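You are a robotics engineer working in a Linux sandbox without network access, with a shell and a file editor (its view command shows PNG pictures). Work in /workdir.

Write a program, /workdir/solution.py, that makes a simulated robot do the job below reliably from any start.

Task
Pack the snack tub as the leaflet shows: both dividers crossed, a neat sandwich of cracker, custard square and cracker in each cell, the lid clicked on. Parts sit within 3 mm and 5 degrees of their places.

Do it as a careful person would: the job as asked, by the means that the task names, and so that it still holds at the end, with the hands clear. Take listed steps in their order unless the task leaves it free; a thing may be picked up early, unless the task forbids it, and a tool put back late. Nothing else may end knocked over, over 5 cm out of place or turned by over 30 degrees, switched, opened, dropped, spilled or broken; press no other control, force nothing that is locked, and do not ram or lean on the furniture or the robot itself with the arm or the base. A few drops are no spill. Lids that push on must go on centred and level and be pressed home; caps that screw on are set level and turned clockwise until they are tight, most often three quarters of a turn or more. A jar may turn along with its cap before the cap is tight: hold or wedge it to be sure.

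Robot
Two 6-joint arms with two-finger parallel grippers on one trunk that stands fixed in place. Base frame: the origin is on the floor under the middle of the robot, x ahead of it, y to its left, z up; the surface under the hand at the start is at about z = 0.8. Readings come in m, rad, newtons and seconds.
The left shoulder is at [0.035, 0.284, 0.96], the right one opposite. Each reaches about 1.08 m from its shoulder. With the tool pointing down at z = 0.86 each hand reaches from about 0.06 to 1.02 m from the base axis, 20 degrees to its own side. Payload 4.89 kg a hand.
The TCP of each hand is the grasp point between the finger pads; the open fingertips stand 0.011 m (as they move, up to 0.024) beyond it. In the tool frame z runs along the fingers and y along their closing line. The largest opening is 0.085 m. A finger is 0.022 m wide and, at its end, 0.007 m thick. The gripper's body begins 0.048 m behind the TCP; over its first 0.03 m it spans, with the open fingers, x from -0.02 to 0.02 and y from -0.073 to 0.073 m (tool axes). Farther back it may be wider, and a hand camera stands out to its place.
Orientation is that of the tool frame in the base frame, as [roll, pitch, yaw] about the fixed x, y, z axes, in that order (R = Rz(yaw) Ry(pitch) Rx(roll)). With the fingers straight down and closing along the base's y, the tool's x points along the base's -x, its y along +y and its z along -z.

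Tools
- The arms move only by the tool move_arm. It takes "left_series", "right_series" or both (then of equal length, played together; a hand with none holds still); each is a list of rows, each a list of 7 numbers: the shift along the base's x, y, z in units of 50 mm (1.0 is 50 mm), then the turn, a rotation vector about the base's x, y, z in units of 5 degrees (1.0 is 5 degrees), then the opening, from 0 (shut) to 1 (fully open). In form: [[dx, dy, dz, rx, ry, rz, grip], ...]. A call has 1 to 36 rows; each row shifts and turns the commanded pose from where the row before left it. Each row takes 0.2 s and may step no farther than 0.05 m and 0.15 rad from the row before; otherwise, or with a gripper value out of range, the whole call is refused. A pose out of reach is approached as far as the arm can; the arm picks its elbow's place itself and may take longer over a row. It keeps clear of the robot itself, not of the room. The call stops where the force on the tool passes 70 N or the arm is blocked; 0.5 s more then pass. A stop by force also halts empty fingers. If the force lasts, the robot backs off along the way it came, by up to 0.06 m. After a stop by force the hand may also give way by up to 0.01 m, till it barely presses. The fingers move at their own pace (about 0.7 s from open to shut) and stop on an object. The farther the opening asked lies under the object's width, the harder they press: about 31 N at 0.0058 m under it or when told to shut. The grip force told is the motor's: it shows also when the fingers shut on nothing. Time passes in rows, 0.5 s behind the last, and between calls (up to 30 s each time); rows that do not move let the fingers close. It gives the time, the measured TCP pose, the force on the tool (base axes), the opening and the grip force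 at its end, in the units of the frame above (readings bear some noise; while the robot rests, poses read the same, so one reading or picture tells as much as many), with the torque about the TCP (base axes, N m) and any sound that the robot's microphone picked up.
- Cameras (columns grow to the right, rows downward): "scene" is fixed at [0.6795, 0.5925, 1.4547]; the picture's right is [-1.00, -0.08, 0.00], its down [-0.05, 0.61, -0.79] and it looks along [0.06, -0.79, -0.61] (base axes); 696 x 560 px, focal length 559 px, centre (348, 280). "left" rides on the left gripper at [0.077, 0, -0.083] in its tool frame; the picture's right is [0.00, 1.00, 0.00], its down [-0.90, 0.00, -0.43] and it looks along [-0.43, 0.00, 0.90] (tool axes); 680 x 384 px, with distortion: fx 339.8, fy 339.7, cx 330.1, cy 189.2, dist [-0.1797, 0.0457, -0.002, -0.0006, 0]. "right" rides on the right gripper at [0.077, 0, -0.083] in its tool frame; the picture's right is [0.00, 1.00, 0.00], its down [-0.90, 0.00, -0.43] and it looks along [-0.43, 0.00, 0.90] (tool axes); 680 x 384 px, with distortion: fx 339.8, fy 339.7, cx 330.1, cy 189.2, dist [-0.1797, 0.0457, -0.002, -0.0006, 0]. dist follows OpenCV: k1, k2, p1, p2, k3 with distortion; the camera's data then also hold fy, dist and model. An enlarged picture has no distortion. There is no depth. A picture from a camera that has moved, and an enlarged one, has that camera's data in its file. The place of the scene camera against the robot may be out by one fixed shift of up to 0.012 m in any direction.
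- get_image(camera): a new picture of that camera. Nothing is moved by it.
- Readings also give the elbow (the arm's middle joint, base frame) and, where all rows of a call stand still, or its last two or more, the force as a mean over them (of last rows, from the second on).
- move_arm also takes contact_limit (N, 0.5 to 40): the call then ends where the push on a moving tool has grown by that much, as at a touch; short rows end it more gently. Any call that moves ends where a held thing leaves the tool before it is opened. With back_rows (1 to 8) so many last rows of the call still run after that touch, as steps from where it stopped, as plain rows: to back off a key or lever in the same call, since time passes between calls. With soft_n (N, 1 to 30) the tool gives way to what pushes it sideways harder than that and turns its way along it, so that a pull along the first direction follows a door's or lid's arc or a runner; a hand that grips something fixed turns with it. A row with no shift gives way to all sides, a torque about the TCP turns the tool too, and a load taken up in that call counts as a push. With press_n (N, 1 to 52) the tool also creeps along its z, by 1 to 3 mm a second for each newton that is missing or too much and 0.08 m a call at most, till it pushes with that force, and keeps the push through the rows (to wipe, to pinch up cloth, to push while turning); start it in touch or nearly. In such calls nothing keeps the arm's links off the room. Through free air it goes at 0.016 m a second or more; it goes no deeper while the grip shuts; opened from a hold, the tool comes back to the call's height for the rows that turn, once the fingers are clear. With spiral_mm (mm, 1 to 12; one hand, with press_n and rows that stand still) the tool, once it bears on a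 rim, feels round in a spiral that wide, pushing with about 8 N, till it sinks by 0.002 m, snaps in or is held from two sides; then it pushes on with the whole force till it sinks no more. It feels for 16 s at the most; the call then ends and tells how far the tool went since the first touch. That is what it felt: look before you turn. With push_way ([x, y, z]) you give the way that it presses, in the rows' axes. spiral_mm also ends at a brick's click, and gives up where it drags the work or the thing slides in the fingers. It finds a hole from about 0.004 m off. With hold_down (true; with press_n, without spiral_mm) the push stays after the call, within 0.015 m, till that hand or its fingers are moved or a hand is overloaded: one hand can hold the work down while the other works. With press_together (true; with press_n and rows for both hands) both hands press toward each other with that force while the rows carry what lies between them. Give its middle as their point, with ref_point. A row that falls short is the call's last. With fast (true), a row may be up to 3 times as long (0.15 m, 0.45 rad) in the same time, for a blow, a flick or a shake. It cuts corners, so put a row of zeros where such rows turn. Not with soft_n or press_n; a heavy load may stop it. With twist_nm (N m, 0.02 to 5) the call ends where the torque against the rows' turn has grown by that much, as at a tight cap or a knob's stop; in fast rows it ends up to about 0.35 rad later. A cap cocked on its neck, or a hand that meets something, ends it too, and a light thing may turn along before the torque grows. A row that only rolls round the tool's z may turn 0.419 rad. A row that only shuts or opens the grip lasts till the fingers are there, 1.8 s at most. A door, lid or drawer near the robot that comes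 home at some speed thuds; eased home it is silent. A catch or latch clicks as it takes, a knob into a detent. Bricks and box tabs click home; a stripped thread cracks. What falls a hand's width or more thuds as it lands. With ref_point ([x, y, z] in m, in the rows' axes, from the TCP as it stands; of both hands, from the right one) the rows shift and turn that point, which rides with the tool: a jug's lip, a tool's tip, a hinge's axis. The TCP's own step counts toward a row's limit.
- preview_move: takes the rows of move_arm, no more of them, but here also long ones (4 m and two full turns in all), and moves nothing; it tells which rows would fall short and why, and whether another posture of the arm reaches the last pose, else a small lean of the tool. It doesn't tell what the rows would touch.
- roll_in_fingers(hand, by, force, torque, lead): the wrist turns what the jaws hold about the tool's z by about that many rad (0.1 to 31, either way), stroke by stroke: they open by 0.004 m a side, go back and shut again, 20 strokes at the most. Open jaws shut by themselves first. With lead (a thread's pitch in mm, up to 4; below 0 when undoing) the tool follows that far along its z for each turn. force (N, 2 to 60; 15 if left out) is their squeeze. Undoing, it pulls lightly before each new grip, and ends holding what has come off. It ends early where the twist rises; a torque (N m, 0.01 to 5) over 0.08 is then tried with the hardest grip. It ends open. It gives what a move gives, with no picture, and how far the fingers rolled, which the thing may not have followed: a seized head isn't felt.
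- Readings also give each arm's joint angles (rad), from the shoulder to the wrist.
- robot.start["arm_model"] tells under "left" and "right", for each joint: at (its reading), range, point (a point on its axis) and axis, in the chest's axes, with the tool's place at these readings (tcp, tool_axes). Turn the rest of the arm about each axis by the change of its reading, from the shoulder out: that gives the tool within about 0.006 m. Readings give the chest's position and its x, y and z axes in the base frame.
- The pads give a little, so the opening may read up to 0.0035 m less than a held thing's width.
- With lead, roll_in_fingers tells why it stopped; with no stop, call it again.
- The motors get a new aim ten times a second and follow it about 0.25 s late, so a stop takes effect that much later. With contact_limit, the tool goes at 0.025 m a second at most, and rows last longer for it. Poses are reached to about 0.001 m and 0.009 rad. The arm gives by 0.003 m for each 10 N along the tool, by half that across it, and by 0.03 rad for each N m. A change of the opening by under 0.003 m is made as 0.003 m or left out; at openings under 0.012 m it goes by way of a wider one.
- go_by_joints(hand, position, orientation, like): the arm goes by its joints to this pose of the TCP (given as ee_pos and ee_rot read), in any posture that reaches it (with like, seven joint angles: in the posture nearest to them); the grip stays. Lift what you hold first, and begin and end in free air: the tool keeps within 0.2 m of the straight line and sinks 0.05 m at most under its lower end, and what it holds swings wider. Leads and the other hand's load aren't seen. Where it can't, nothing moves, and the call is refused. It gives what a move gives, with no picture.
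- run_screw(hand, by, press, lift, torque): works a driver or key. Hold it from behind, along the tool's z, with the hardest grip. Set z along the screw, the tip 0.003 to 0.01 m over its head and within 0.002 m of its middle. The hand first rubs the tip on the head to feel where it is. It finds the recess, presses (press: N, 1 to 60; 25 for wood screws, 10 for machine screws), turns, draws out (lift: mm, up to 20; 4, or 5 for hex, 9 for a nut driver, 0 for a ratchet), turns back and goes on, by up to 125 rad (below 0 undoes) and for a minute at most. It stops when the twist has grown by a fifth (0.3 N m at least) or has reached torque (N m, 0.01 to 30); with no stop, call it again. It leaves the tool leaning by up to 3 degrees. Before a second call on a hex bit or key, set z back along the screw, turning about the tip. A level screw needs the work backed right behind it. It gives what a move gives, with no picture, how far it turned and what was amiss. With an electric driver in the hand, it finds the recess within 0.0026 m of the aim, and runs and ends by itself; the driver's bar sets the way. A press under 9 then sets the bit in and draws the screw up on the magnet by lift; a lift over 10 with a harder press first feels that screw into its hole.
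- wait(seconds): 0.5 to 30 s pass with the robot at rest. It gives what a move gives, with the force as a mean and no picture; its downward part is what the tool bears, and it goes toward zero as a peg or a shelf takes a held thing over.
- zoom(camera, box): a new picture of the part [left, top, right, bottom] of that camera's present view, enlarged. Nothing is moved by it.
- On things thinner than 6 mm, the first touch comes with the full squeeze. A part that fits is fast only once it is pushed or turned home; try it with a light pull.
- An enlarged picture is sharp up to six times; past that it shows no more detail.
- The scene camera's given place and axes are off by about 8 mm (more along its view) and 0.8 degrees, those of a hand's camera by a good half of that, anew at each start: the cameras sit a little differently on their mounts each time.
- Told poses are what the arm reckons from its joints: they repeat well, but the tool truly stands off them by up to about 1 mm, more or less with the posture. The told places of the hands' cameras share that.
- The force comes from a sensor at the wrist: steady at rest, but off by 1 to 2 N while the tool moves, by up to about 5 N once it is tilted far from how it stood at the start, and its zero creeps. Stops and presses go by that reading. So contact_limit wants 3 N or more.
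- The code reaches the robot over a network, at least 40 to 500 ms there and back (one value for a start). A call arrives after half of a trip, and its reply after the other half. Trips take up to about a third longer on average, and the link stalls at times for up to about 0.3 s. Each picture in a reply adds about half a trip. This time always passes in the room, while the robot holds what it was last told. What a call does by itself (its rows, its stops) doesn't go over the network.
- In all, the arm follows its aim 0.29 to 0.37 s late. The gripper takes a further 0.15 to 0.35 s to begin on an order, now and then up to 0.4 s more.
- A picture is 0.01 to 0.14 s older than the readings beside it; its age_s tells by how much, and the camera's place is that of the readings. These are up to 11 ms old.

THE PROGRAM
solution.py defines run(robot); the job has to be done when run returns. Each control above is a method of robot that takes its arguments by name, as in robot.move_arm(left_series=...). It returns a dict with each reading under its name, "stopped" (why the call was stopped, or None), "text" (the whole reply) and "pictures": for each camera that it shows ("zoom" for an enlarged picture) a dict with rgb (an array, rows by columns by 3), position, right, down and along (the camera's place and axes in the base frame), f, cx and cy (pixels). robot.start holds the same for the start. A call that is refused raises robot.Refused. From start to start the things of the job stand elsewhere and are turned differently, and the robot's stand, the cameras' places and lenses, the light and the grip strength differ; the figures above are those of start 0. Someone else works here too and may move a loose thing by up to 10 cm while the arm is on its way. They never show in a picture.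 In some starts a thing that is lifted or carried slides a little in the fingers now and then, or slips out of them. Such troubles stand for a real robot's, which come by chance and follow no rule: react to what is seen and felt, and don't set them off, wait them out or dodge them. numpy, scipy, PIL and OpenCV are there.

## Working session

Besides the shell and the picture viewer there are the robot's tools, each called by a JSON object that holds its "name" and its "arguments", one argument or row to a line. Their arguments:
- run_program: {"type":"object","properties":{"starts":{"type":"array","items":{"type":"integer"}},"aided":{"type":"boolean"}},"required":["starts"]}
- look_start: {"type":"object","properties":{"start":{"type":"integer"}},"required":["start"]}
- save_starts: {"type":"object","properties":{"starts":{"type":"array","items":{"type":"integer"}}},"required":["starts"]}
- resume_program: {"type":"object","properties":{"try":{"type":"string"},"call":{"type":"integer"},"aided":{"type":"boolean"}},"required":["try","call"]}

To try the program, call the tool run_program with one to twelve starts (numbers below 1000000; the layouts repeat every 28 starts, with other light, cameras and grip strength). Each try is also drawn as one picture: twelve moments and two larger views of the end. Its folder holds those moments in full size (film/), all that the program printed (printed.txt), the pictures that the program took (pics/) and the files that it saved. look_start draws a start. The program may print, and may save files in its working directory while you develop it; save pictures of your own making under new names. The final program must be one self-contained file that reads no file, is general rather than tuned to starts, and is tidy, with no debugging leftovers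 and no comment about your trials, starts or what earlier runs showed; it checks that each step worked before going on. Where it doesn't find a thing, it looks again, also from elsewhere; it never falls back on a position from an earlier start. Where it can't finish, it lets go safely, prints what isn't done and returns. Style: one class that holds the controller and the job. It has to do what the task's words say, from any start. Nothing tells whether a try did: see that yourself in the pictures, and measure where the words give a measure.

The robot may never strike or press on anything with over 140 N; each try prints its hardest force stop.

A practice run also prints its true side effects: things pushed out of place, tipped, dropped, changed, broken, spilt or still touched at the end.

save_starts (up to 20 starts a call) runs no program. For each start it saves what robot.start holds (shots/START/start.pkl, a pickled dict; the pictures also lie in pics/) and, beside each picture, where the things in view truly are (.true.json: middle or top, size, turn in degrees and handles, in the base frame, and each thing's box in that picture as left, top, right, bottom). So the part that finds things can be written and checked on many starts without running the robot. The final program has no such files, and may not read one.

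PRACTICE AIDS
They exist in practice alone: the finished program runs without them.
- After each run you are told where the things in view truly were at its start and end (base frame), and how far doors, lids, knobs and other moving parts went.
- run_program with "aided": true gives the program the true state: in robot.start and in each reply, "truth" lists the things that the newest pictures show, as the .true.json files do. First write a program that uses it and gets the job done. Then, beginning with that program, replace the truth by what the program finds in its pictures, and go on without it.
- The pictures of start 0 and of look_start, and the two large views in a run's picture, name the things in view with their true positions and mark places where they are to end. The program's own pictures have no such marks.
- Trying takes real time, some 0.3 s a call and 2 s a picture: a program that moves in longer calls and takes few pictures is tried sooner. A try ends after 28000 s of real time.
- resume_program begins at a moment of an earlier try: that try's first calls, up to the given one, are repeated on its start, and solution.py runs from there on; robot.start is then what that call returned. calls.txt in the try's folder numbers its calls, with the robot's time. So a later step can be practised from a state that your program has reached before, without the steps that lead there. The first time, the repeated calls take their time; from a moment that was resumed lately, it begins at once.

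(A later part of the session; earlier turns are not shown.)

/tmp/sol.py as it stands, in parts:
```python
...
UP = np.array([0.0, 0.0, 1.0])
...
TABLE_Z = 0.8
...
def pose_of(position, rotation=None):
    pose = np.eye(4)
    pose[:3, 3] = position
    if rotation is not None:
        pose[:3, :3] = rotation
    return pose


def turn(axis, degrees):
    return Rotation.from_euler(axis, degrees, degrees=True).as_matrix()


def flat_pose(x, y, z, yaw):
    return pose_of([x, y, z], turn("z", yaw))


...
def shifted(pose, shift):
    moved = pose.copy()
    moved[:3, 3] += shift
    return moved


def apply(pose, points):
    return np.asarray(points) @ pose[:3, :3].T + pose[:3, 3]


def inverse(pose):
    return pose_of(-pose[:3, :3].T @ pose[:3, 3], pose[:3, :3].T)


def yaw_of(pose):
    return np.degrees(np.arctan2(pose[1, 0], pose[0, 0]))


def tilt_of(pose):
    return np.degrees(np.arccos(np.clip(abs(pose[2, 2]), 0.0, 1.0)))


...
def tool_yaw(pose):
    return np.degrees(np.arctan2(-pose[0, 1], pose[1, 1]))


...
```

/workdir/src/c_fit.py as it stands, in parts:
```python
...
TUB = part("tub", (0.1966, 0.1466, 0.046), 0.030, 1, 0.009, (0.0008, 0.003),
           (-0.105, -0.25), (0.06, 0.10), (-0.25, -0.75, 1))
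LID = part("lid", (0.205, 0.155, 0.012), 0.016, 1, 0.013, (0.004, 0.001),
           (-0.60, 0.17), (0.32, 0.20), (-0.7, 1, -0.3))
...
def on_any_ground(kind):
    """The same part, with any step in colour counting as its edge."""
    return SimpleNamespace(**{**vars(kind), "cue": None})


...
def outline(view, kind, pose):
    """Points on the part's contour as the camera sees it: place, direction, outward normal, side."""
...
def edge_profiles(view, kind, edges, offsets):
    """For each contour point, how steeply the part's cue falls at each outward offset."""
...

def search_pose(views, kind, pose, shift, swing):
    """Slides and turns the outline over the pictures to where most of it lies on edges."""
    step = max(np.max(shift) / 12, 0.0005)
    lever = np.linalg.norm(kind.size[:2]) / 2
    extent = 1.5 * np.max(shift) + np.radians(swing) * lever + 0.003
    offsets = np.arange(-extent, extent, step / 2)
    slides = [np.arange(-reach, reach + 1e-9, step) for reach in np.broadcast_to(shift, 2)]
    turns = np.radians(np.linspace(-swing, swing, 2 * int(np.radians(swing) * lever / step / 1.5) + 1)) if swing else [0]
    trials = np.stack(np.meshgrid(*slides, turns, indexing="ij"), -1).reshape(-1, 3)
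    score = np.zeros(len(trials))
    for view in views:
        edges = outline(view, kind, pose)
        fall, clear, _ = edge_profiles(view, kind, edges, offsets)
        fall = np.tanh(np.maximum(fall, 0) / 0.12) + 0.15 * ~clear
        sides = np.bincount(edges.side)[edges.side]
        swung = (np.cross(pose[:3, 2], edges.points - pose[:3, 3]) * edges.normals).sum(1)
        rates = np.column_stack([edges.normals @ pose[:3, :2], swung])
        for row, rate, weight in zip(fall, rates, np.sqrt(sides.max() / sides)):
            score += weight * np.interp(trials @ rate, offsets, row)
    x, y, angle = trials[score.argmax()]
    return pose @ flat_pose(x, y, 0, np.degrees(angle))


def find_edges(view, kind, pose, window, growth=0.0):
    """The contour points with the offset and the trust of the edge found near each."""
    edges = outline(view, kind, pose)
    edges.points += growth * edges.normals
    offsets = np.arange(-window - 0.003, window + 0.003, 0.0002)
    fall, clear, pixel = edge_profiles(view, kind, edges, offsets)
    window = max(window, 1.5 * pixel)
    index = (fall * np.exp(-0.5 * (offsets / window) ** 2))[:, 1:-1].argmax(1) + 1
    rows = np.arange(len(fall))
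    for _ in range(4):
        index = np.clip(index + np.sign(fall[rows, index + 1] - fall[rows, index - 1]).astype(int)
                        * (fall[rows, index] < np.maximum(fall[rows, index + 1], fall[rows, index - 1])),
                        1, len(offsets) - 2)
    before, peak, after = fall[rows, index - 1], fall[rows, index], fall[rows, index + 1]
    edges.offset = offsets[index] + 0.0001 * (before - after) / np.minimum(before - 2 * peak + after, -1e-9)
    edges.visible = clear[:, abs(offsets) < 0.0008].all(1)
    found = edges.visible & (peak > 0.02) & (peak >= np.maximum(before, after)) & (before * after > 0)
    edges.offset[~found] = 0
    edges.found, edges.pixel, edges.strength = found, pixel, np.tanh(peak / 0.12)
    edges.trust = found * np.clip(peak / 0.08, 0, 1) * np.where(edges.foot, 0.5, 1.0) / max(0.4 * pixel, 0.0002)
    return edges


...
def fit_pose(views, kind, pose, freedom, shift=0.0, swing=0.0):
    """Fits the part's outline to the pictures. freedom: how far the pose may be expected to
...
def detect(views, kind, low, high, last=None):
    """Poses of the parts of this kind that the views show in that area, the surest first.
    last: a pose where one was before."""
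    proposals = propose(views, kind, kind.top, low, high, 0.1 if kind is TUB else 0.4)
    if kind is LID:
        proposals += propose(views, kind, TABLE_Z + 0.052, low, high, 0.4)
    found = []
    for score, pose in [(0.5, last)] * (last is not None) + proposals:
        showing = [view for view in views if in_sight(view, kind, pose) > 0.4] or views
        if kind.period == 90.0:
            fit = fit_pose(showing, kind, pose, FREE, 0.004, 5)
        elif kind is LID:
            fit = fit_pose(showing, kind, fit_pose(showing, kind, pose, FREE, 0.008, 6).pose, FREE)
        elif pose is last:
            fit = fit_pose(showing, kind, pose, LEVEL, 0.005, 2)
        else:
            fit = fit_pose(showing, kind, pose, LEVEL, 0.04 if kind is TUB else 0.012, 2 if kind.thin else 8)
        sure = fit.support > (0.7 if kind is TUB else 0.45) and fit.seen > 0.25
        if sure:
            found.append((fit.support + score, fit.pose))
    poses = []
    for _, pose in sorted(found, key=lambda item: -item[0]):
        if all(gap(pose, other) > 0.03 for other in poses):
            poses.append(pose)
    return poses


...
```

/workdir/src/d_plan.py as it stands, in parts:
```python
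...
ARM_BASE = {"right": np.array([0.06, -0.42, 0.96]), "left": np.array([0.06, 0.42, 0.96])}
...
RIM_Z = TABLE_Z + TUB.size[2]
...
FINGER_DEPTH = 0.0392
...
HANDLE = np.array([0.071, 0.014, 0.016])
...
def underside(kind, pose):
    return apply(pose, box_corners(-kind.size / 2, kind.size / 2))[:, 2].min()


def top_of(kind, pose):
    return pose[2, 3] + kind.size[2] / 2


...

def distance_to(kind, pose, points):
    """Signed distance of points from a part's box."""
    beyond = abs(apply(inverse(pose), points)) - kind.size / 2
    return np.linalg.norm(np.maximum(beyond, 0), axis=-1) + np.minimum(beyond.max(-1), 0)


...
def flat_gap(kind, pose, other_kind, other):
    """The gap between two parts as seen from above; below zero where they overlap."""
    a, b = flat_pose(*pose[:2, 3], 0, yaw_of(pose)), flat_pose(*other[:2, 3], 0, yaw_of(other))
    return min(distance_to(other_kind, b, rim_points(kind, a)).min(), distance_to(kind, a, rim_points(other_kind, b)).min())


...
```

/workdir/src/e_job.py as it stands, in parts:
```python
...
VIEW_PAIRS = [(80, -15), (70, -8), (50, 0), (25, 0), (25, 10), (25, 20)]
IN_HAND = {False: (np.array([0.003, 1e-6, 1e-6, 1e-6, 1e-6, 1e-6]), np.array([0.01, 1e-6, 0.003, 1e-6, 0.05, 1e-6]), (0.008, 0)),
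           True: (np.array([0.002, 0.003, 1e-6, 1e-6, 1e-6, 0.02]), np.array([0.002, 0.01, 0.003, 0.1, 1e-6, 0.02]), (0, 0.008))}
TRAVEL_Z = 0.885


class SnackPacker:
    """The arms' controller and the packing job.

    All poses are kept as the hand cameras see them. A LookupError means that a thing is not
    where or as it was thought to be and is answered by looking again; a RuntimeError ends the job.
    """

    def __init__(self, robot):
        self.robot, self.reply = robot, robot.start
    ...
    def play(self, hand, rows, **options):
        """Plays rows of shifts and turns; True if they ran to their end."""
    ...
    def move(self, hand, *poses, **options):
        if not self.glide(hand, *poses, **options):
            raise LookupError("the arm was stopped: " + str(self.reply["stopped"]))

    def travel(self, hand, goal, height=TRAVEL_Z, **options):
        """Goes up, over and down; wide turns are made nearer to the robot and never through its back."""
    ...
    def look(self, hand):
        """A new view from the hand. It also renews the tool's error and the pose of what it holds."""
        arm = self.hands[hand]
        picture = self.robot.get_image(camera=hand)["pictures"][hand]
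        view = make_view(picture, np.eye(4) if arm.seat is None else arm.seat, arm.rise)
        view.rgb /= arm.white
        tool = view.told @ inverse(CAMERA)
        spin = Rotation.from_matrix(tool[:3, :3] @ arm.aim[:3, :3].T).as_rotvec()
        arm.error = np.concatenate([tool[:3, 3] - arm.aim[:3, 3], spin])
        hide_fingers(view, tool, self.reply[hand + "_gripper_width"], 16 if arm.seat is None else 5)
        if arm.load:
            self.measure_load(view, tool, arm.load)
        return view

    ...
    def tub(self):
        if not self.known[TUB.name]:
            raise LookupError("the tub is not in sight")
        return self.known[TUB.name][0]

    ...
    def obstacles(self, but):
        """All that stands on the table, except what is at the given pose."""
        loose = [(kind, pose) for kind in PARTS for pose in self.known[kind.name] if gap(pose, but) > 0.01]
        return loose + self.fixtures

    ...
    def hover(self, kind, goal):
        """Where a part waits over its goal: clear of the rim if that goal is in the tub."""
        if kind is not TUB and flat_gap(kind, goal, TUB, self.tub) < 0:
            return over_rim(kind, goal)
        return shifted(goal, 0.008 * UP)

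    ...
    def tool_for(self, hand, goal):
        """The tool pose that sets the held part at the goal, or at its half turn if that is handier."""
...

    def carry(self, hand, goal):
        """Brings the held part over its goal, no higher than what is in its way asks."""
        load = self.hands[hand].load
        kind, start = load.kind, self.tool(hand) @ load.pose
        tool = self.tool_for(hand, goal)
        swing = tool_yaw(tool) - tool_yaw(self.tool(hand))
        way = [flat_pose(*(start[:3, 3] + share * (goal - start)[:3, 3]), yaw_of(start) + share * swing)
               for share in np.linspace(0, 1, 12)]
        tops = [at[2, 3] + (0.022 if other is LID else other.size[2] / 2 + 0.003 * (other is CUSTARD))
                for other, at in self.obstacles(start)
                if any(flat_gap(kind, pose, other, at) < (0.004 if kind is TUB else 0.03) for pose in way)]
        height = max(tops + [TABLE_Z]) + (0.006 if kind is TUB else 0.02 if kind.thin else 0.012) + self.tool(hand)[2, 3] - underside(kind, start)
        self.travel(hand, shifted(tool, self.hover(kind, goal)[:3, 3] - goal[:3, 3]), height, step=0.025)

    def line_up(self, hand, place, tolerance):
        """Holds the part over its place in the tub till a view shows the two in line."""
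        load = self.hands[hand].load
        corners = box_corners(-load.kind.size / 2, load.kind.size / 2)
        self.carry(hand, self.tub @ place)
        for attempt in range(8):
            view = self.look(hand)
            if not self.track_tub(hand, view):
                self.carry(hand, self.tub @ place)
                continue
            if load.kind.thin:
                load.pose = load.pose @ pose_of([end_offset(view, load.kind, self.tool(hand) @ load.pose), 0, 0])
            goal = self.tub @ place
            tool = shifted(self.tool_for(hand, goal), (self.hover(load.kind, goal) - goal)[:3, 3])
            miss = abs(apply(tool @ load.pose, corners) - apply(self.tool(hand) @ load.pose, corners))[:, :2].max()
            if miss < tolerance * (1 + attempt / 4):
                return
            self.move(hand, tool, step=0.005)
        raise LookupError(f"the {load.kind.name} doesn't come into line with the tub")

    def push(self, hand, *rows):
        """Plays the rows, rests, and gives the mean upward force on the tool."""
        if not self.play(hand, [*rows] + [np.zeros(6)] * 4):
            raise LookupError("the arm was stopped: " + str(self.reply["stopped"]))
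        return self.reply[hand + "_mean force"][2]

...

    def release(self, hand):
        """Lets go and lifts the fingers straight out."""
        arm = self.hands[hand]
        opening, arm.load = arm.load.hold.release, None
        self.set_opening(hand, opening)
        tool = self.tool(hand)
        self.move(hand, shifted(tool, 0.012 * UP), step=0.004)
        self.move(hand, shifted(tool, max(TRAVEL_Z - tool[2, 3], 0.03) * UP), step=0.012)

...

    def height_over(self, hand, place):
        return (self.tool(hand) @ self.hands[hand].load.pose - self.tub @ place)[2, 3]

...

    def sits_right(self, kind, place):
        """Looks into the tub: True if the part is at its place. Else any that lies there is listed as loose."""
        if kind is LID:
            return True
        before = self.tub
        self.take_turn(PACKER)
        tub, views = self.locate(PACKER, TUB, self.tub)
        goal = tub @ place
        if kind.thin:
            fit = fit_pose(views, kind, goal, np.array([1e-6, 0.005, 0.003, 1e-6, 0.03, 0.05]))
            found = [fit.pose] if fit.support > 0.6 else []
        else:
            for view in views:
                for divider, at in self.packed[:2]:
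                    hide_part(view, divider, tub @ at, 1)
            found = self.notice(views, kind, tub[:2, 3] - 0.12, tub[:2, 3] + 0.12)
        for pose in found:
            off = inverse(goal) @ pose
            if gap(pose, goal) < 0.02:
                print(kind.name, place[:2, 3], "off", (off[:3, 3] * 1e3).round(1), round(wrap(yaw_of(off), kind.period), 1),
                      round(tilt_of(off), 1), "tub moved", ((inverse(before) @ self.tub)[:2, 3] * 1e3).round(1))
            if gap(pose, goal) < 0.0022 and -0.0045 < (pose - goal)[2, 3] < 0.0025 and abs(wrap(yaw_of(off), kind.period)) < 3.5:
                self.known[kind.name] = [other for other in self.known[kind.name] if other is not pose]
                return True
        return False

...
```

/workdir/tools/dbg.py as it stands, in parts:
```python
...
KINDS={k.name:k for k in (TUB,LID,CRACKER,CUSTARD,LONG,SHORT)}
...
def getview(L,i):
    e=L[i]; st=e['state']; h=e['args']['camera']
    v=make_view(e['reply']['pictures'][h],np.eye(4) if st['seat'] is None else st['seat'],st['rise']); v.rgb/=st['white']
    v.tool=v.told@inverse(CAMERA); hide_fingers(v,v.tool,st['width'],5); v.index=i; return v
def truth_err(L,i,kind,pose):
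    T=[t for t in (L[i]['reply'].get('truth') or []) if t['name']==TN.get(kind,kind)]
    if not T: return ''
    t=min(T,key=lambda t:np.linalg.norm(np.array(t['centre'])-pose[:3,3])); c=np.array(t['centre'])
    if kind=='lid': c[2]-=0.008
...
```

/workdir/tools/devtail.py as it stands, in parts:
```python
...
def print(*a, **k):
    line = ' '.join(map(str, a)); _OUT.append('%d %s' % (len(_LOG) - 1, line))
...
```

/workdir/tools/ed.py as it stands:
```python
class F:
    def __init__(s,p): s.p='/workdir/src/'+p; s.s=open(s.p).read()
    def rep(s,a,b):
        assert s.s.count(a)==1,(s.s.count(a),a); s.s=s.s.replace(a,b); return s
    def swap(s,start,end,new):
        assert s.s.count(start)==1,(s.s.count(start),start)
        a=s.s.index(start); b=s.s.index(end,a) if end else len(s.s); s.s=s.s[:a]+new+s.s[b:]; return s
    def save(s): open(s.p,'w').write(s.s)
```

```bash
cd /workdir/tools; cp -r ../src /tmp/src_bak1; cat > /tmp/e1.py <<'EOF'
from ed import F
f=F('e_job.py')
f.swap('    def push(self, hand, *rows):','    def release(self, hand):','''    def feel(self, hand, depth=0.0):
        """Goes down that far and rests; gives the upward force and the pitching torque at the wrist."""
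        if not self.play(hand, [np.array([0, 0, -depth, 0, 0, 0])] + [np.zeros(6)] * 4):
            raise LookupError("the arm was stopped: " + str(self.reply["stopped"]))
        axes = self.tool(hand)[:3, :3]
        force, torque = self.reply[hand + "_wrist_force"] @ axes, self.reply[hand + "_torque"] @ axes
        return np.array([self.reply[hand + "_mean force"][2], torque[1] + WRIST_SENSOR * force[0]])

    def sink(self, hand, depth, bare, firmness=1.0, step=0.0006):
        """Feels its way down step by step; True if the held part came to bear within that depth."""
        count = max(int(np.ceil(depth / step)), 1)
        for down in [0.0] + [depth / count] * count:
            force, torque = (self.feel(hand, down) - bare) / (firmness * LIGHT_TOUCH)
            if force > 1 or (abs(torque) > 1 and self.hands[hand].load.kind.thin):
                return True
        return False

    def rub(self, hand, along, across, swing):
        """Rubs a caught part to and fro, so that it may slip on. swing moves its ends in opposite ways."""
        load = self.hands[hand].load
        pose, angle = self.tool(hand) @ load.pose, np.degrees(2 * swing / load.kind.size[0])
        self.move(hand, *[pose @ flat_pose(share * along, share * across, 0, share * angle) @ inverse(load.pose)
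                          for share in (1, -1, 0.3, 0)], step=0.0003)

    def work_in(self, hand, goal, seated):
        """Lowers the held part to its goal, rubbing it free where it catches; True if it got that low."""
        bare, rubs, last = self.feel(hand), 0, np.inf
        while True:
            self.sink(hand, self.height_over(hand, goal) + 0.004, bare, 1 + rubs / len(RUBS))
            height = self.height_over(hand, goal)
            print("  caught at", round(height, 4), rubs)
            if last - height > 0.002:
                rubs, last = 0, height
            if height < seated or rubs == len(RUBS):
                return height < seated
            self.rub(hand, *RUBS[rubs])
            rubs += 1

''')
f.swap('    def height_over(self, hand, place):','    def sits_right(','''    def gauge_divider(self, hand, goal):
        """Touches the rim with each end in turn, which shows how the divider hangs in the fingers."""
        load = self.hands[hand].load
        ends = np.array([[way * (load.kind.size[0] / 2 - 0.004), 0, -load.kind.size[2] / 2] for way in (1, -1)])
        level = shifted(self.tool_for(hand, goal), (self.hover(load.kind, goal) - goal)[:3, 3])
        sags, lift = [], 0.016
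        for end in ends:
            tool = shifted(level, (level @ load.pose)[:3, 0] * np.sign(end[0]) * 0.008 + lift * UP)
            self.move(hand, shifted(self.tool(hand), (tool - self.tool(hand))[2, 3] * UP), tool, step=0.01)
            if not self.sink(hand, lift + 0.022, self.feel(hand), step=0.001):
                raise LookupError(f"the {load.kind.name} doesn't meet the rim")
            sags.append(apply(self.tool(hand) @ load.pose, end)[2] - RIM_Z + 0.0008)
            lift = abs(sags[0]) + 0.002
        print("   sags", np.round(sags, 4))
        self.move(hand, shifted(self.tool(hand), (max(sags) - sags[1] + 0.006) * UP), step=0.01)
        if max(np.abs(sags)) > 0.0015:
            pitch = np.degrees((sags[0] - sags[1]) / (2 * ends[0, 0]))
            load.pose = load.pose @ pose_of([0, 0, -np.mean(sags)], turn("y", pitch))

    def insert_divider(self, hand, kind, place):
        self.carry(hand, self.tub @ place)
        self.gauge_divider(hand, self.tub @ place)
        self.line_up(hand, place, 0.0004)
        if not self.work_in(hand, self.tub @ place, 0.004):
            raise LookupError(f"the {kind.name} doesn't go in")
        self.release(hand)

    def lay_food(self, hand, kind, place):
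        """Lowers the part to its place, but no deeper than the fingers' links clear the rim."""
        self.carry(hand, self.tub @ place)
        self.line_up(hand, place, 0.0006)
        goal = self.tub @ place
        end = max(RIM_Z - FINGER_DEPTH - underside(kind, goal), 0.0)
        self.move(hand, shifted(self.tool(hand), (0.008 - self.height_over(hand, goal)) * UP), step=0.002, contact_limit=4)
        touched = self.sink(hand, 0.008 - end, self.feel(hand))
        print("   touch", touched, round(self.height_over(hand, goal), 4))
        if self.height_over(hand, goal) > 0.004:
            raise LookupError(f"something lies in the {kind.name}'s place")
        self.release(hand)

    def close_lid(self, hand, kind, place):
        """Nests the lid on the rim, presses it home and tries it with a light pull."""
        goal = self.tub @ place
        self.carry(hand, goal)
        for _ in range(2):
            self.look(hand)
            self.move(hand, shifted(self.tool_for(hand, goal), 0.015 * UP), step=0.005)
        bare = self.feel(hand)[0]
        if not self.work_in(hand, goal, 0.005) or self.height_over(hand, goal) < -0.002:
            raise LookupError("the lid doesn't nest on the tub")
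        nested = self.tool(hand)
        for _ in range(20):
            force = self.feel(hand, 0.002)[0] - bare
            if "snap" in str(self.reply.get("heard")) or force > 45:
                break
        print("   pressed", force, self.reply.get("heard"))
        self.move(hand, shifted(nested, 0.002 * UP), step=0.003)
        weight = bare - self.feel(hand)[0]
        print("   weight", weight)
        self.move(hand, shifted(nested, -0.002 * UP), step=0.001)
        if weight < 1.0:
            raise LookupError("the lid hasn't clicked on")
        self.release(hand)

''')
f.rep('''    def feel(self, hand, depth=0.0):''','''    def height_over(self, hand, goal):
        return (self.tool(hand) @ self.hands[hand].load.pose - goal)[2, 3]

    def feel(self, hand, depth=0.0):''')
f.rep('''TRAVEL_Z = 0.885
''','''TRAVEL_Z = 0.885
WRIST_SENSOR = 0.15
LIGHT_TOUCH = np.array([1.5, 0.08])
RUBS = [reach * np.array(way) for reach in (0.001, 0.0018, 0.0026)
        for way in ((1, 0, 0), (0, 0.6, 0.6), (0, 0.6, -0.6), (0, 1, 0))]
''')
f.rep('''        self.carry(hand, self.tub @ place)
        for attempt in range(8):''','''        for attempt in range(8):''')
f.swap('    def carry(self, hand, goal):','    def line_up(','''    def carry(self, hand, goal):
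        """Brings the held part over its goal, no higher than what is in its way asks."""
        load = self.hands[hand].load
        kind = load.kind
        end = shifted(self.tool_for(hand, goal), (self.hover(kind, goal) - goal)[:3, 3])
        legs = [shifted(end, shift) for shift in way_in(kind, self.tool(hand) @ load.pose, goal, self.tub)]
        for leg in legs + [end]:
            tool = self.tool(hand)
            start, swing = tool @ load.pose, tool_yaw(leg) - tool_yaw(tool)
            way = [flat_pose(*(start + share * (leg @ load.pose - start))[:3, 3], yaw_of(start) + share * swing)
                   for share in np.linspace(0, 1, 12)]
            tops = [top_of(other, at) for other, at in self.obstacles(start)
                    if any(flat_gap(kind, pose, other, at) < (0.004 if kind is TUB else 0.03) for pose in way)]
            margin = 0.006 if kind is TUB else 0.021 if kind.thin else 0.012
            height = max(tops + [TABLE_Z]) + margin + tool[2, 3] - underside(kind, start)
            if leg is not end or kind.thin:
                leg = shifted(leg, (max(height, tool[2, 3]) - leg[2, 3]) * UP)
            self.travel(hand, leg, height, step=0.025)

''')
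f.rep('''(0.008, 0)),''','''(0.008, 0, 0.01)),''').rep('''(0, 0.008))}''','''(0, 0.008, 0.01))}''')
f.rep('np.array([0.01, 1e-6, 0.003, 1e-6, 0.05, 1e-6])','np.array([0.01, 1e-6, 0.005, 1e-6, 0.03, 1e-6])')
f.save()
F('d_plan.py').rep('''def top_of(kind, pose):
    return pose[2, 3] + kind.size[2] / 2
''','''def top_of(kind, pose):
    return 2 * pose[2, 3] - underside(kind, pose) + HANDLE[2] * (kind is LID)
''').rep('''def distance_to(kind, pose, points):''','''def way_in(kind, start, goal, tub):
    """Shifts from the goal to the waypoints by which food comes to its cell, square over a long wall."""
    (x, y), (goal_x, goal_y) = (apply(inverse(tub), pose[:3, 3])[:2] for pose in (start, goal))
    if kind.period > 90.0 or flat_gap(kind, goal, TUB, tub) > 0 or flat_gap(kind, start, TUB, tub) < 0:
        return []
    side = np.sign(y if abs(y) > 0.04 else apply(inverse(tub), ARM_BASE["right"])[1]) * (TUB.size[1] / 2 + 0.05)
    spots = [(x, side)] * bool(y / side < 1) + [(goal_x, side)]
    return [tub[:3, :2] @ [a - goal_x, b - goal_y] for a, b in spots]


def distance_to(kind, pose, points):''').save()
F('c_fit.py').swap('def search_pose(','def find_edges(','''def search_pose(views, kind, pose, shift, swing):
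    """Slides and turns the outline over the pictures to where most of it lies on edges."""
    shift = np.array([shift, shift, 0.0] if np.isscalar(shift) else shift)
    step = max(shift.max() / 12, 0.0005)
    lever = np.linalg.norm(kind.size[:2]) / 2
    extent = 1.5 * shift.max() + np.radians(swing) * lever + 0.003
    offsets = np.arange(-extent, extent, step / 2)
    slides = [np.arange(-reach, reach + 1e-9, step) for reach in shift]
    turns = np.radians(np.linspace(-swing, swing, 2 * int(np.radians(swing) * lever / step / 1.5) + 1)) if swing else [0]
    trials = np.stack(np.meshgrid(*slides, turns, indexing="ij"), -1).reshape(-1, 4)
    score = np.zeros(len(trials))
    for view in views:
        edges = outline(view, kind, pose)
        fall, clear, _ = edge_profiles(view, kind, edges, offsets)
        fall = np.tanh(np.maximum(fall, 0) / 0.12) + 0.15 * ~clear
        sides = np.bincount(edges.side)[edges.side]
        swung = (np.cross(pose[:3, 2], edges.points - pose[:3, 3]) * edges.normals).sum(1)
        rates = np.column_stack([edges.normals @ pose[:3, :3], swung])
        for row, rate, weight in zip(fall, rates, np.sqrt(sides.max() / sides)):
            score += weight * np.interp(trials @ rate, offsets, row)
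    best = trials[score.argmax()]
    return pose @ flat_pose(*best[:3], np.degrees(best[3]))


''').rep("(0.7 if kind is TUB else 0.45)","(0.58 if kind is TUB else 0.45)").save()
EOF
python3 /tmp/e1.py 2>&1 || PYTHONPATH=. python3 /tmp/e1.py
cat > t_x.py <<'EOF'
from dbg import *
import re
src=open('/workdir/src/e_job.py').read()
exec(src[:src.index('class SnackPacker')])
# in-hand fits against the truth
for run in sys.argv[1:]:
    L=load(run); rows=[]
    for i,e in enumerate(L):
        if e['call']!='get_image' or not e['state']['load']: continue
        name=e['state']['load'][0]; kind=KINDS[name]
        if kind.thin or kind is TUB: continue
        n=[n for n in e['notes'] if n['by']=='measure_load'][0]
        v=getview(L,i); pose=n['prior']
        firm,loose,along=IN_HAND[kind is LID]
        a=fit_pose([v],on_any_ground(kind),pose,firm); b=fit_pose([v],on_any_ground(kind),pose,loose,along)
        d=(inverse(pose)@b.pose)
        if np.linalg.norm(d[:3,3])>0.0018 or tilt_of(d)>2: print(run[4:],i,name[:4],'firm %.2f slid %.2f'%(a.strength,b.strength),(d[:3,3]*1e3).round(1),'%.1f'%tilt_of(d),truth_err(L,i,name,b.pose))
        rows.append(d[:3,3]*1e3)
    print(run,len(rows),np.median(rows,0))
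EOF
python3 t_x.py 019_start5 019_start8 019_start13 019_start14 019_start25 018_start0 018_start19
```

```text
Traceback (most recent call last):
  File "/tmp/e1.py", line 1, in <module>
    from ed import F
ModuleNotFoundError: No module named 'ed'
start5 403 crac firm 0.94 slid 0.97 [ 0.8 -0.  -2.1] 0.2 err [-0.2  0.7 -2.2] y0 t2/0
start5 405 crac firm 0.95 slid 0.95 [ 1.8 -0.  -2.8] 0.3 err [ 1.4 -0.1 -2.4] y-0 t1/1
start5 463 cust firm 0.87 slid 0.94 [ 0.5  0.  -1.4] 2.1 err [ 0.2 -0.7 -1.5] y-0 t2/0
start5 465 cust firm 0.65 slid 0.70 [ 0.7  0.  -1.8] 1.4 err [ 0.9 -0.9 -1.4] y-0 t1/1
start5 499 cust firm 0.91 slid 0.94 [ 0.9  0.  -2.6] 1.1 err [-0.4  0.3 -1.7] y-0 t1/0
start5 501 cust firm 0.70 slid 0.74 [ 1.9  0.  -3. ] 0.8 err [ 1.3 -1.  -1.6] y-0 t1/1
start5 607 crac firm 0.72 slid 0.82 [ 0.8 -0.  -3.8] 0.1 err [ 0.2  0.1 -1.4] y-0 t1/0
start5 640 crac firm 0.98 slid 0.99 [ 0.6 -0.  -2.4] 0.5 err [-0.2  0.4 -2.4] y1 t2/0
start5 642 crac firm 0.72 slid 0.72 [ 1.8 -0.  -2.9] 0.3 err [ 1.2 -0.2 -2.4] y0 t0/2
start5 710 crac firm 0.90 slid 0.91 [ 0.5 -0.  -2.2] 0.2 err [-0.4  0.1 -2.7] y-0 t2/0
start5 714 crac firm 0.70 slid 0.69 [ 1.7 -0.  -2.5] 0.2 err [ 1.3 -1.  -2.7] y0 t0/2
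start5 748 lid firm 0.84 slid 0.90 [ 0.2  2.  -0.2] 0.4 err [ 0.7 -0.2  0.7] y0 t1/0
start5 750 lid firm 0.83 slid 0.89 [-0.3  2.1 -0.4] 0.3 err [1.8 0.9 0.4] y-0 t0/0
019_start5 35 [ 0.5434  0.     -0.992 ]
start8 321 crac firm 0.55 slid 0.62 [ 1.2 -0.  -1.7] 1.8 err [ 2.3 -0.  -1.7] y-0 t1/1
start8 323 crac firm 0.85 slid 0.96 [ 1.3 -0.  -2.1] 1.9 err [ 2.1  0.2 -2.1] y0 t2/2
start8 325 crac firm 0.90 slid 0.96 [ 1.  -0.  -1.7] 1.5 err [ 2.3 -0.2 -1.7] y-0 t1/1
start8 352 crac firm 0.53 slid 0.60 [ 0.9 -0.  -2.1] 1.4 err [ 1.7  0.3 -1. ] y1 t1/1
start8 354 crac firm 0.70 slid 0.79 [ 1.7 -0.  -2.4] 1.9 err [ 1.9  0.  -1.1] y1 t2/2
start8 356 crac firm 0.72 slid 0.80 [ 1.4 -0.  -2.3] 1.8 err [ 2.6  0.2 -1.2] y1 t2/2
start8 385 crac firm 0.88 slid 0.93 [ 1.2 -0.  -1.5] 0.8 err [ 2.2 -0.  -0.6] y0 t1/1
start8 387 crac firm 0.88 slid 0.94 [ 1.2 -0.  -1.6] 0.8 err [ 2.1 -0.1 -0.6] y1 t1/2
start8 414 crac firm 0.97 slid 0.97 [ 1.6 -0.  -2.4] 0.7 err [ 0.9  1.5 -1.8] y0 t2/0
start8 416 crac firm 0.73 slid 0.73 [ 1.6  0.  -2.4] 0.3 err [ 2.3 -0.7 -1.5] y0 t1/1
start8 418 crac firm 0.74 slid 0.72 [ 1.7  0.  -2.5] 0.2 err [ 2.1 -0.6 -1.4] y-0 t0/2
start8 445 cust firm 0.67 slid 0.74 [ 0.8 -0.  -1.9] 1.8 err [ 1.6 -0.7 -1.1] y-0 t2/0
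start8 447 cust firm 0.36 slid 0.68 [ 1.2 -0.  -9. ] 1.8 err [ 1.5  0.3 -1.1] y0 t2/0
start8 449 cust firm 0.57 slid 0.54 [-9.9 -0.  -9.1] 1.4 err [-12.1  -2.6  -4.7] y0 t1/5
start8 476 cust firm 0.72 slid 0.81 [ 6.4  0.  -6.3] 1.0 err [ 7.9  1.3 -5.2] y1 t1/0
start8 478 cust firm 0.60 slid 0.64 [ 1.2 -0.  -1.9] 1.2 err [ 2.1 -0.2 -1.1] y1 t1/0
start8 480 cust firm 0.62 slid 0.66 [ 1.3 -0.  -1.9] 1.0 err [ 2.1  0.4 -1.3] y1 t1/1
start8 580 cust firm 0.62 slid 0.65 [ 1.4 -0.  -2.1] 1.0 err [ 2.1  0.1 -0.8] y-0 t1/1
start8 637 cust firm 0.95 slid 0.95 [ 1.   0.  -1.8] 0.6 err [ 1.4  0.9 -0.5] y-0 t1/0
start8 639 cust firm 0.63 slid 0.64 [ 1.4  0.  -2. ] 0.6 err [ 2.2 -0.5 -0.7] y0 t1/0
start8 641 cust firm 0.68 slid 0.67 [ 1.4  0.  -2. ] 0.5 err [ 1.9 -1.  -0.7] y-0 t1/1
start8 643 cust firm 0.66 slid 0.66 [ 1.4  0.  -2.1] 0.6 err [ 1.9 -0.1 -0.7] y0 t1/0
start8 678 crac firm 0.77 slid 0.76 [ 1.1 -0.  -1.8] 0.8 err [ 2.8  0.1 -1.8] y1 t1/2
start8 713 crac firm 0.95 slid 0.98 [ 1.3 -0.  -2.5] 1.0 err [ 0.4  1.4 -2. ] y-0 t2/0
start8 715 crac firm 0.55 slid 0.58 [ 1.7  0.  -2.6] 1.1 err [ 1.9  0.3 -1.8] y-0 t1/0
start8 717 crac firm 0.51 slid 0.51 [-10.4   0.    2.5] 1.7 err [-10.1  -2.5   3.6] y-0 t2/1
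start8 750 crac firm 0.53 slid 0.57 [ 1.2 -0.  -1.6] 2.0 err [ 2.5 -0.5 -1.5] y1 t1/0
start8 752 crac firm 0.63 slid 0.71 [ 2.9 -0.  -2.5] 0.5 err [ 4.2  0.2 -1.8] y1 t1/1
start8 754 crac firm 0.64 slid 0.71 [ 2.8 -0.  -2.4] 0.5 err [ 3.8 -0.1 -1.9] y1 t0/1
start8 787 crac firm 0.93 slid 0.97 [ 3.4  0.  -2. ] 0.4 err [ 0.6  2.7 -1.1] y-1 t1/0
start8 789 crac firm 0.66 slid 0.68 [ 1.7  0.  -1.4] 0.2 err [ 2.  -0.4 -1. ] y0 t0/1
start8 791 crac firm 0.60 slid 0.58 [ 2.2 -0.  -1.7] 0.2 err [ 3.1 -0.5 -1.5] y0 t0/1
019_start8 43 [ 1.189  -0.     -1.8893]
start13 326 crac firm 0.59 slid 0.66 [ 1.7 -0.  -2.3] 1.2 err [ 0.3  0.1 -2.2] y-0 t1/1
start13 328 crac firm 0.92 slid 0.98 [ 1.7 -0.  -2.5] 1.2 err [ 0.3 -0.1 -2.3] y0 t1/1
start13 330 crac firm 0.98 slid 0.98 [ 1.7 -0.  -2.5] 1.1 err [ 0.5  0.6 -3. ] y0 t1/1
start13 357 crac firm 0.61 slid 0.68 [ 1.7 -0.  -2.1] 1.3 err [ 0.3  0.6 -3.1] y0 t1/0
start13 359 crac firm 0.86 slid 0.86 [ 1.1  0.  -1.6] 1.1 err [-0.1  0.9 -1.8] y1 t1/1
start13 386 crac firm 0.87 slid 0.92 [ 1.1 -0.  -1.6] 0.9 err [ 0.4 -0.  -2.2] y0 t1/1
start13 388 crac firm 0.92 slid 0.97 [ 1.  -0.  -1.7] 1.1 err [-0.4  0.2 -1.9] y-0 t1/2
start13 415 crac firm 0.64 slid 0.67 [ 1.1 -0.  -0.9] 2.5 err [ 0.1  0.7 -1.8] y0 t2/1
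start13 417 crac firm 0.82 slid 0.82 [ 1.1 -0.  -1.6] 1.3 err [ 0.6  0.3 -2.6] y0 t2/1
start13 419 crac firm 0.73 slid 0.76 [ 1.  -0.  -1.6] 1.3 err [ 0.5  0.5 -2.5] y1 t1/1
start13 446 cust firm 0.92 slid 0.92 [ 1.6  0.  -2. ] 1.0 err [ 0.2  2.  -2.3] y-1 t11/10
start13 448 cust firm 0.68 slid 0.67 [ 1.3  0.  -2.1] 0.5 err [ 0.5  0.7 -2.5] y-0 t1/1
start13 450 cust firm 0.67 slid 0.65 [ 1.5  0.  -2.1] 0.5 err [ 0.  -0.1 -2.4] y-0 t1/1
start13 483 cust firm 0.96 slid 0.99 [ 2.  -0.  -2.7] 0.7 err [-0.8 -1.6 -2.3] y-0 t1/0
start13 485 cust firm 0.57 slid 0.75 [-3.8 -0.   7.3] 1.1 err [-5.  -0.1  7.6] y-0 t1/1
start13 518 cust firm 0.92 slid 0.98 [ 1.6 -0.  -2.8] 1.2 err [-0.7  0.5 -1.6] y-0 t1/0
start13 520 cust firm 0.62 slid 0.47 [-10.8   0.   -4.7] 0.1 err [-12.5   0.7  -3.7] y0 t0/0
start13 553 cust firm 0.90 slid 0.97 [ 1.4 -0.  -2.6] 1.3 err [-0.7  1.7 -2. ] y-0 t1/0
start13 555 cust firm 0.68 slid 0.70 [ 1.6 -0.  -2.4] 0.6 err [ 0.2  0.6 -2.1] y-0 t0/1
start13 557 cust firm 0.68 slid 0.70 [ 1.8 -0.  -2.6] 0.8 err [ 0.6 -0.1 -2.4] y-0 t1/1
start13 590 crac firm 0.90 slid 0.96 [ 1.2  0.  -1.9] 0.0 err [-1.  -0.3 -1.4] y-0 t1/0
start13 592 crac firm 0.84 slid 0.86 [ 1.2  0.  -1.7] 0.0 err [-0.3  0.2 -2. ] y-0 t0/2
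start13 625 crac firm 0.63 slid 0.72 [ 0.9  0.  -2. ] 1.6 err [ 0.   0.1 -2.6] y0 t1/1
start13 660 crac firm 0.80 slid 0.88 [ 1.8 -0.  -2.2] 1.7 err [ 0.2  0.2 -2.2] y0 t1/1
start13 662 crac firm 0.75 slid 0.82 [ 1.3 -0.  -2.2] 1.6 err [ 0.4  0.6 -2.5] y-0 t2/2
start13 664 crac firm 0.72 slid 0.82 [ 1.4 -0.  -2.1] 1.6 err [-0.   0.5 -2.6] y-0 t2/2
start13 697 crac firm 0.77 slid 0.83 [ 1.1 -0.  -1.9] 1.1 err [ 0.5  0.9 -2.5] y0 t1/1
start13 699 crac firm 0.61 slid 0.67 [ 1.  -0.  -1.7] 0.9 err [-0.3  0.3 -1.7] y-0 t1/2
start13 701 crac firm 0.59 slid 0.69 [ 1.2 -0.  -1.8] 0.9 err [ 0.5  0.4 -2.7] y-0 t1/2
start13 735 lid firm 0.80 slid 0.87 [-0.8  1.6  0.3] 0.1 err [1.7 0.7 1.6] y-0 t0/0
019_start13 35 [ 1.1525 -0.     -1.9216]
start14 284 crac firm 0.58 slid 0.60 [ 1.8 -0.  -2.3] 1.3 err [ 2.2 -0.4 -2.6] y1 t1/0
start14 286 crac firm 0.84 slid 0.94 [ 1.8 -0.  -2.5] 1.5 err [ 0.6  1.  -1.8] y1 t2/1
start14 288 crac firm 0.87 slid 0.97 [ 1.8 -0.  -2.5] 1.6 err [ 0.3  1.7 -2.5] y1 t2/1
start14 317 crac firm 0.83 slid 0.88 [ 1.4 -0.  -2. ] 1.4 err [ 0.3  1.6 -2.5] y-0 t1/1
start14 319 crac firm 0.82 slid 0.85 [ 1.   0.  -1.5] 1.0 err [ 0.1  0.6 -2.1] y-0 t1/1
start14 346 crac firm 0.97 slid 0.97 [ 0.8  0.  -2. ] 0.3 err [ 0.4  1.3 -1.7] y0 t2/0
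start14 348 crac firm 0.89 slid 0.89 [ 1.4  0.  -1.8] 0.0 err [ 0.6  0.7 -1. ] y-0 t0/1
start14 350 crac firm 0.89 slid 0.89 [ 1.4  0.  -1.8] 0.0 err [ 0.9  0.5 -1.3] y-0 t0/1
start14 379 crac firm 0.79 slid 0.87 [ 1.  -0.  -1.5] 1.3 err [ 0.7  1.7 -2.8] y-0 t1/2
start14 381 crac firm 0.80 slid 0.86 [ 1.  -0.  -1.5] 1.2 err [ 0.6  1.5 -1.8] y0 t1/2
start14 408 cust firm 0.93 slid 0.98 [ 1.7  0.  -2.3] 1.3 err [ 1.5  1.2 -1.9] y-0 t2/0
start14 410 cust firm 0.91 slid 0.95 [ 1.3 -0.  -1.7] 1.0 err [ 0.4  0.7 -2. ] y0 t1/1
start14 412 cust firm 0.91 slid 0.95 [ 1.2 -0.  -1.7] 1.0 err [ 0.3  0.6 -2. ] y0 t1/1
start14 445 cust firm 0.85 slid 0.90 [ 7.6  0.  -6.2] 1.1 err [ 7.5 -2.7 -6. ] y0 t2/0
start14 515 cust firm 0.84 slid 0.88 [ 1.2 -0.  -1.8] 0.8 err [ 0.5  0.6 -1.5] y-0 t1/0
start14 517 cust firm 0.67 slid 0.72 [ 2.1 -0.  -3.3] 1.0 err [ 0.6  0.8 -2.6] y-0 t1/1
start14 550 crac firm 0.93 slid 0.95 [ 1.2  0.  -2.3] 0.7 err [-0.1  1.  -2.1] y0 t2/0
start14 552 crac firm 0.84 slid 0.90 [ 1.9  0.  -2.6] 0.8 err [ 0.3  1.4 -2.4] y-0 t1/1
start14 554 crac firm 0.86 slid 0.88 [ 2.   0.  -2.6] 0.8 err [ 0.9  1.2 -2.1] y-0 t1/1
start14 585 crac firm 0.97 slid 0.97 [ 1.9  0.  -2.2] 0.2 err [ 0.6  1.6 -1.6] y-0 t2/0
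start14 587 crac firm 0.72 slid 0.73 [ 1.8  0.  -2.3] 0.3 err [ 0.2  1.9 -2.3] y0 t0/1
start14 620 crac firm 0.61 slid 0.66 [ 1.4 -0.  -2.5] 1.4 err [ 1.8 -0.3 -1.5] y0 t1/0
start14 622 crac firm 0.82 slid 0.87 [ 1.8 -0.  -2.7] 1.3 err [ 1.   0.7 -2. ] y-0 t2/1
start14 624 crac firm 0.82 slid 0.85 [ 4.5 -0.  -3.4] 1.8 err [ 1.1  3.6 -2.9] y0 t2/1
start14 657 crac firm 0.90 slid 0.91 [ 1.4  0.  -2.2] 0.2 err [-0.3  1.5 -2. ] y-0 t1/0
start14 659 crac firm 0.71 slid 0.70 [ 1.8  0.  -2.3] 0.2 err [ 0.6  1.6 -2.3] y0 t0/2
start14 661 crac firm 0.69 slid 0.69 [ 1.8  0.  -2.3] 0.1 err [ 0.5  1.  -2.4] y-0 t0/1
019_start14 35 [ 1.3879 -0.     -1.952 ]
start25 325 crac firm 0.60 slid 0.67 [ 0.7 -0.  -2.1] 1.2 err [ 0.5 -0.8 -1.6] y0 t1/0
start25 327 crac firm 0.89 slid 0.95 [ 1.2 -0.  -1.6] 0.7 err [ 0.4 -0.4 -0.9] y0 t1/1
start25 354 crac firm 0.51 slid 0.60 [ 1.  -0.  -0.8] 2.7 err [ 1.   0.  -0.1] y0 t2/1
start25 385 crac firm 0.96 slid 0.96 [ 1.8 -0.  -2.1] 0.2 err [ 0.2  2.2 -1.8] y-0 t1/0
start25 387 crac firm 0.93 slid 0.93 [ 1.6 -0.  -1.9] 0.0 err [ 1.8  0.3 -1.4] y0 t0/1
start25 389 crac firm 0.93 slid 0.93 [ 1.8 -0.  -2. ] 0.1 err [ 1.2  0.3 -1.2] y-0 t0/1
start25 391 crac firm 0.93 slid 0.93 [ 1.8 -0.  -2. ] 0.1 err [ 1.9  0.2 -1.1] y-0 t0/1
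start25 418 crac firm 0.97 slid 0.97 [ 1.7 -0.  -2.1] 0.5 err [ 0.4  1.1 -1.8] y-0 t2/0
start25 420 crac firm 0.81 slid 0.79 [ 1.4 -0.  -1.7] 0.1 err [ 1.4 -0.5 -1.2] y0 t0/2
start25 422 crac firm 0.80 slid 0.79 [ 1.4 -0.  -1.9] 0.2 err [ 0.5  0.3 -0.9] y-0 t0/1
start25 424 crac firm 0.79 slid 0.79 [ 1.4 -0.  -1.8] 0.1 err [ 1.2 -0.6 -1.2] y-0 t0/1
start25 488 cust firm 0.72 slid 0.73 [ 1.1 -0.  -1.6] 1.0 err [ 1.1  0.1 -1.2] y0 t1/0
start25 490 cust firm 0.70 slid 0.73 [ 1.5 -0.  -1.7] 1.0 err [ 0.6  0.2 -1.2] y-0 t1/1
start25 523 cust firm 0.92 slid 0.96 [ 1.5 -0.  -1.8] 1.1 err [-0.1 -1.1 -0.7] y0 t1/0
start25 525 cust firm 0.62 slid 0.63 [ 1.6  0.  -1.7] 0.6 err [ 0.7  0.4 -0.8] y0 t1/0
start25 527 cust firm 0.61 slid 0.64 [ 2.   0.  -2.1] 0.8 err [ 1.4  0.  -0.7] y-0 t1/0
start25 631 crac firm 0.94 slid 0.96 [ 0.8 -0.  -1.8] 0.6 err [-0.3  1.6 -1.6] y0 t2/0
start25 633 crac firm 0.64 slid 0.64 [-8.9 -0.  -1.9] 0.3 err [-9.3 -0.5 -1.5] y-1 t0/1
start25 665 crac firm 0.60 slid 0.66 [ 0.6 -0.  -1.9] 1.3 err [ 0.6  0.  -1.3] y0 t0/1
start25 667 crac firm 0.72 slid 0.77 [ 1.4 -0.  -1.6] 1.1 err [ 0.7 -0.5 -1.2] y0 t1/2
start25 669 crac firm 0.70 slid 0.76 [ 1.7 -0.  -2. ] 1.4 err [ 0.9 -0.2 -1.4] y1 t1/1
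start25 702 crac firm 0.86 slid 0.91 [ 1.7 -0.  -1.6] 0.5 err [-0.3  1.9 -0.9] y-0 t1/0
start25 704 crac firm 0.76 slid 0.75 [ 2.1 -0.  -1.7] 0.6 err [ 2.3 -0.6 -1.1] y0 t1/0
start25 706 crac firm 0.69 slid 0.72 [ 2.  -0.  -1.7] 0.6 err [ 1.6 -0.4 -1.3] y-0 t0/1
start25 708 crac firm 0.72 slid 0.73 [ 2.  -0.  -1.6] 0.7 err [ 1.9 -0.2 -1.4] y-1 t1/1
019_start25 40 [ 1.0493 -0.     -1.6341]
start0 398 crac firm 0.47 slid 0.61 [ 1.2  0.  -2.5] 1.1 err [ 1.  -0.8 -1.4] y1 t1/0
start0 400 crac firm 0.87 slid 0.95 [ 2.2 -0.  -3.5] 1.1 err [ 2.  -0.6 -2.3] y0 t1/1
start0 427 crac firm 0.48 slid 0.56 [ 0.9 -0.  -1.7] 1.5 err [ 1.7 -0.9 -1.1] y-0 t1/0
start0 429 crac firm 0.75 slid 0.86 [ 1.8 -0.  -2.5] 1.8 err [ 1.6 -0.1 -1.7] y-0 t2/2
start0 456 crac firm 0.70 slid 0.82 [ 1.5  0.  -2.1] 2.1 err [ 2.5 -0.8 -1.8] y-0 t1/0
start0 458 crac firm 0.82 slid 0.90 [ 2.1  0.  -2.6] 2.4 err [ 2.4 -0.6 -2.2] y-0 t3/2
start0 460 crac firm 0.83 slid 0.90 [ 1.7 -0.  -2.2] 2.1 err [ 2.1 -0.8 -1.8] y0 t2/2
start0 462 crac firm 0.81 slid 0.90 [ 1.7 -0.  -2.2] 2.1 err [ 1.9 -0.1 -1.8] y-0 t2/2
start0 489 crac firm 0.59 slid 0.60 [ 1.2  0.  -1.7] 0.7 err [ 2.2 -0.8 -1.9] y0 t0/0
start0 491 crac firm 0.79 slid 0.79 [ 1.1 -0.  -1.4] 0.8 err [ 1.8 -0.2 -2.1] y1 t1/1
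start0 493 crac firm 0.78 slid 0.78 [ 1.2 -0.  -1.7] 0.9 err [ 1.7 -0.2 -2.5] y0 t1/1
start0 521 cust firm 0.92 slid 0.99 [-1.1  0.  -1.8] 1.4 err [ 0.8 -0.1 -1.1] y-1 t1/0
start0 523 cust firm 0.62 slid 0.84 [ 1.2  0.  10.1] 1.2 err [ 2.3 -1.1  7.9] y-0 t1/2
start0 556 cust firm 0.70 slid 0.84 [ 6.7  0.  -6.2] 0.6 err [ 7.1 -2.7 -6. ] y0 t1/0
start0 558 cust firm 0.70 slid 0.76 [ 1.8 -0.  -3. ] 2.0 err [ 1.9 -0.4 -3.2] y-0 t2/1
start0 560 cust firm 0.71 slid 0.77 [ 2.1 -0.  -3. ] 2.0 err [ 2.  -0.5 -2. ] y-0 t2/1
start0 592 cust firm 0.80 slid 0.87 [ 1.   0.  -1.7] 1.7 err [ 1.3 -0.4 -1.2] y-0 t1/0
start0 596 cust firm 0.73 slid 0.78 [ 1.5  0.  -1.8] 1.3 err [ 2.4 -0.4 -1.4] y-0 t2/1
start0 598 cust firm 0.76 slid 0.79 [ 1.3  0.  -1.6] 1.0 err [ 1.3 -0.4 -0.9] y-1 t1/1
start0 632 cust firm 0.89 slid 0.93 [ 7.9  0.  -4.8] 0.4 err [ 6.9 -1.6 -9.3] y-0 t15/14
start0 667 crac firm 0.90 slid 0.96 [ 1.3  0.  -2.8] 1.1 err [ 1.   1.6 -2.9] y-1 t2/0
start0 669 crac firm 0.74 slid 0.76 [ 2.1  0.  -2.9] 0.7 err [ 2.4 -0.8 -2.9] y-1 t1/1
start0 671 crac firm 0.76 slid 0.75 [ 2.2  0.  -2.9] 0.7 err [ 2.7 -0.9 -2.6] y-0 t1/1
start0 704 crac firm 0.85 slid 0.97 [ 1.9 -0.  -2.6] 1.3 err [ 0.7  1.5 -1.9] y-0 t2/0
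start0 740 crac firm 0.72 slid 0.78 [ 1.6  0.  -2.2] 1.2 err [-0.2  1.6 -2.4] y1 t1/0
start0 742 crac firm 0.61 slid 0.66 [ 2.   0.  -2.3] 1.2 err [ 2.9 -0.7 -2.4] y0 t1/1
start0 744 crac firm 0.60 slid 0.65 [ 1.9  0.  -2.3] 1.1 err [ 2.9 -0.1 -2.3] y1 t1/1
start0 777 crac firm 0.55 slid 0.68 [ 1.4 -0.  -2. ] 1.6 err [ 2.3  0.  -2. ] y-0 t0/1
start0 781 crac firm 0.71 slid 0.76 [ 1.5 -0.  -1.8] 1.1 err [ 2.5 -0.1 -2.4] y0 t1/1
start0 814 crac firm 0.79 slid 0.86 [ 1.8  0.  -3.1] 1.0 err [ 0.9  2.2 -2.7] y0 t1/0
start0 816 crac firm 0.55 slid 0.62 [ 2.3  0.  -2.7] 0.9 err [ 2.2 -0.5 -2.4] y-0 t1/1
start0 818 crac firm 0.56 slid 0.61 [ 2.4  0.  -2.8] 0.8 err [ 2.  -0.6 -2.4] y0 t1/1
start0 853 lid firm 0.34 slid 0.86 [ 0.3  1.7 -4.7] 0.5 err [2.8 0.5 0.2] y0 t0/0
018_start0 38 [ 1.5369  0.     -2.2258]
start19 337 crac firm 0.47 slid 0.54 [ 0.1  0.  -0.8] 2.5 err [ 1.   0.7 -0.1] y1 t2/0
start19 339 crac firm 0.87 slid 0.90 [-0.9  0.  -1.6] 1.0 err [ 0.   1.5 -1.2] y0 t1/1
start19 368 crac firm 0.78 slid 0.89 [ 0.5 -0.  -1.5] 2.1 err [ 1.   0.6 -0.7] y0 t0/0
start19 370 crac firm 0.83 slid 0.93 [ 1.2 -0.  -1.8] 2.1 err [ 0.3  2.  -1.7] y0 t2/2
start19 372 crac firm 0.83 slid 0.92 [ 1.1 -0.  -1.8] 2.3 err [ 0.3  1.9 -1.3] y-0 t2/2
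start19 465 cust firm 0.88 slid 0.95 [ 0.8  0.  -2.2] 0.1 err [ 0.6 -0.5 -0.5] y0 t11/10
start19 533 cust firm 0.99 slid 0.99 [ 0.8  0.  -2.2] 0.8 err [ 0.3  2.2 -1.3] y0 t10/8
start19 535 cust firm 0.82 slid 0.85 [ 1.7 -0.  -2.3] 1.1 err [-0.   1.7 -1.3] y0 t1/1
start19 537 cust firm 0.82 slid 0.85 [ 1.6 -0.  -2.3] 1.0 err [ 0.1  1.5 -1.4] y-1 t1/1
start19 539 cust firm 0.82 slid 0.85 [ 1.6 -0.  -2.3] 1.1 err [-0.1  1.8 -1.6] y-1 t1/1
start19 572 crac firm 0.97 slid 0.97 [ 1.5  0.  -2.4] 0.7 err [ 0.4  1.9 -2.2] y0 t2/0
start19 607 crac firm 0.98 slid 0.98 [ 0.6  0.  -1.8] 0.5 err [ 0.3  1.4 -1.6] y-0 t2/0
start19 679 crac firm 0.85 slid 0.91 [ 1.   0.  -1.8] 0.8 err [-0.1  1.3 -1.5] y-0 t1/0
start19 683 crac firm 0.82 slid 0.88 [ 1.1  0.  -1.6] 0.7 err [ 0.1  1.1 -0.9] y-0 t1/1
start19 741 lid firm 0.89 slid 0.91 [-0.6  1.6 -1.2] 0.3 err [ 1.1  0.1 -0.1] y1 t0/0
018_start19 37 [ 0.5768  0.     -1.0808]
```

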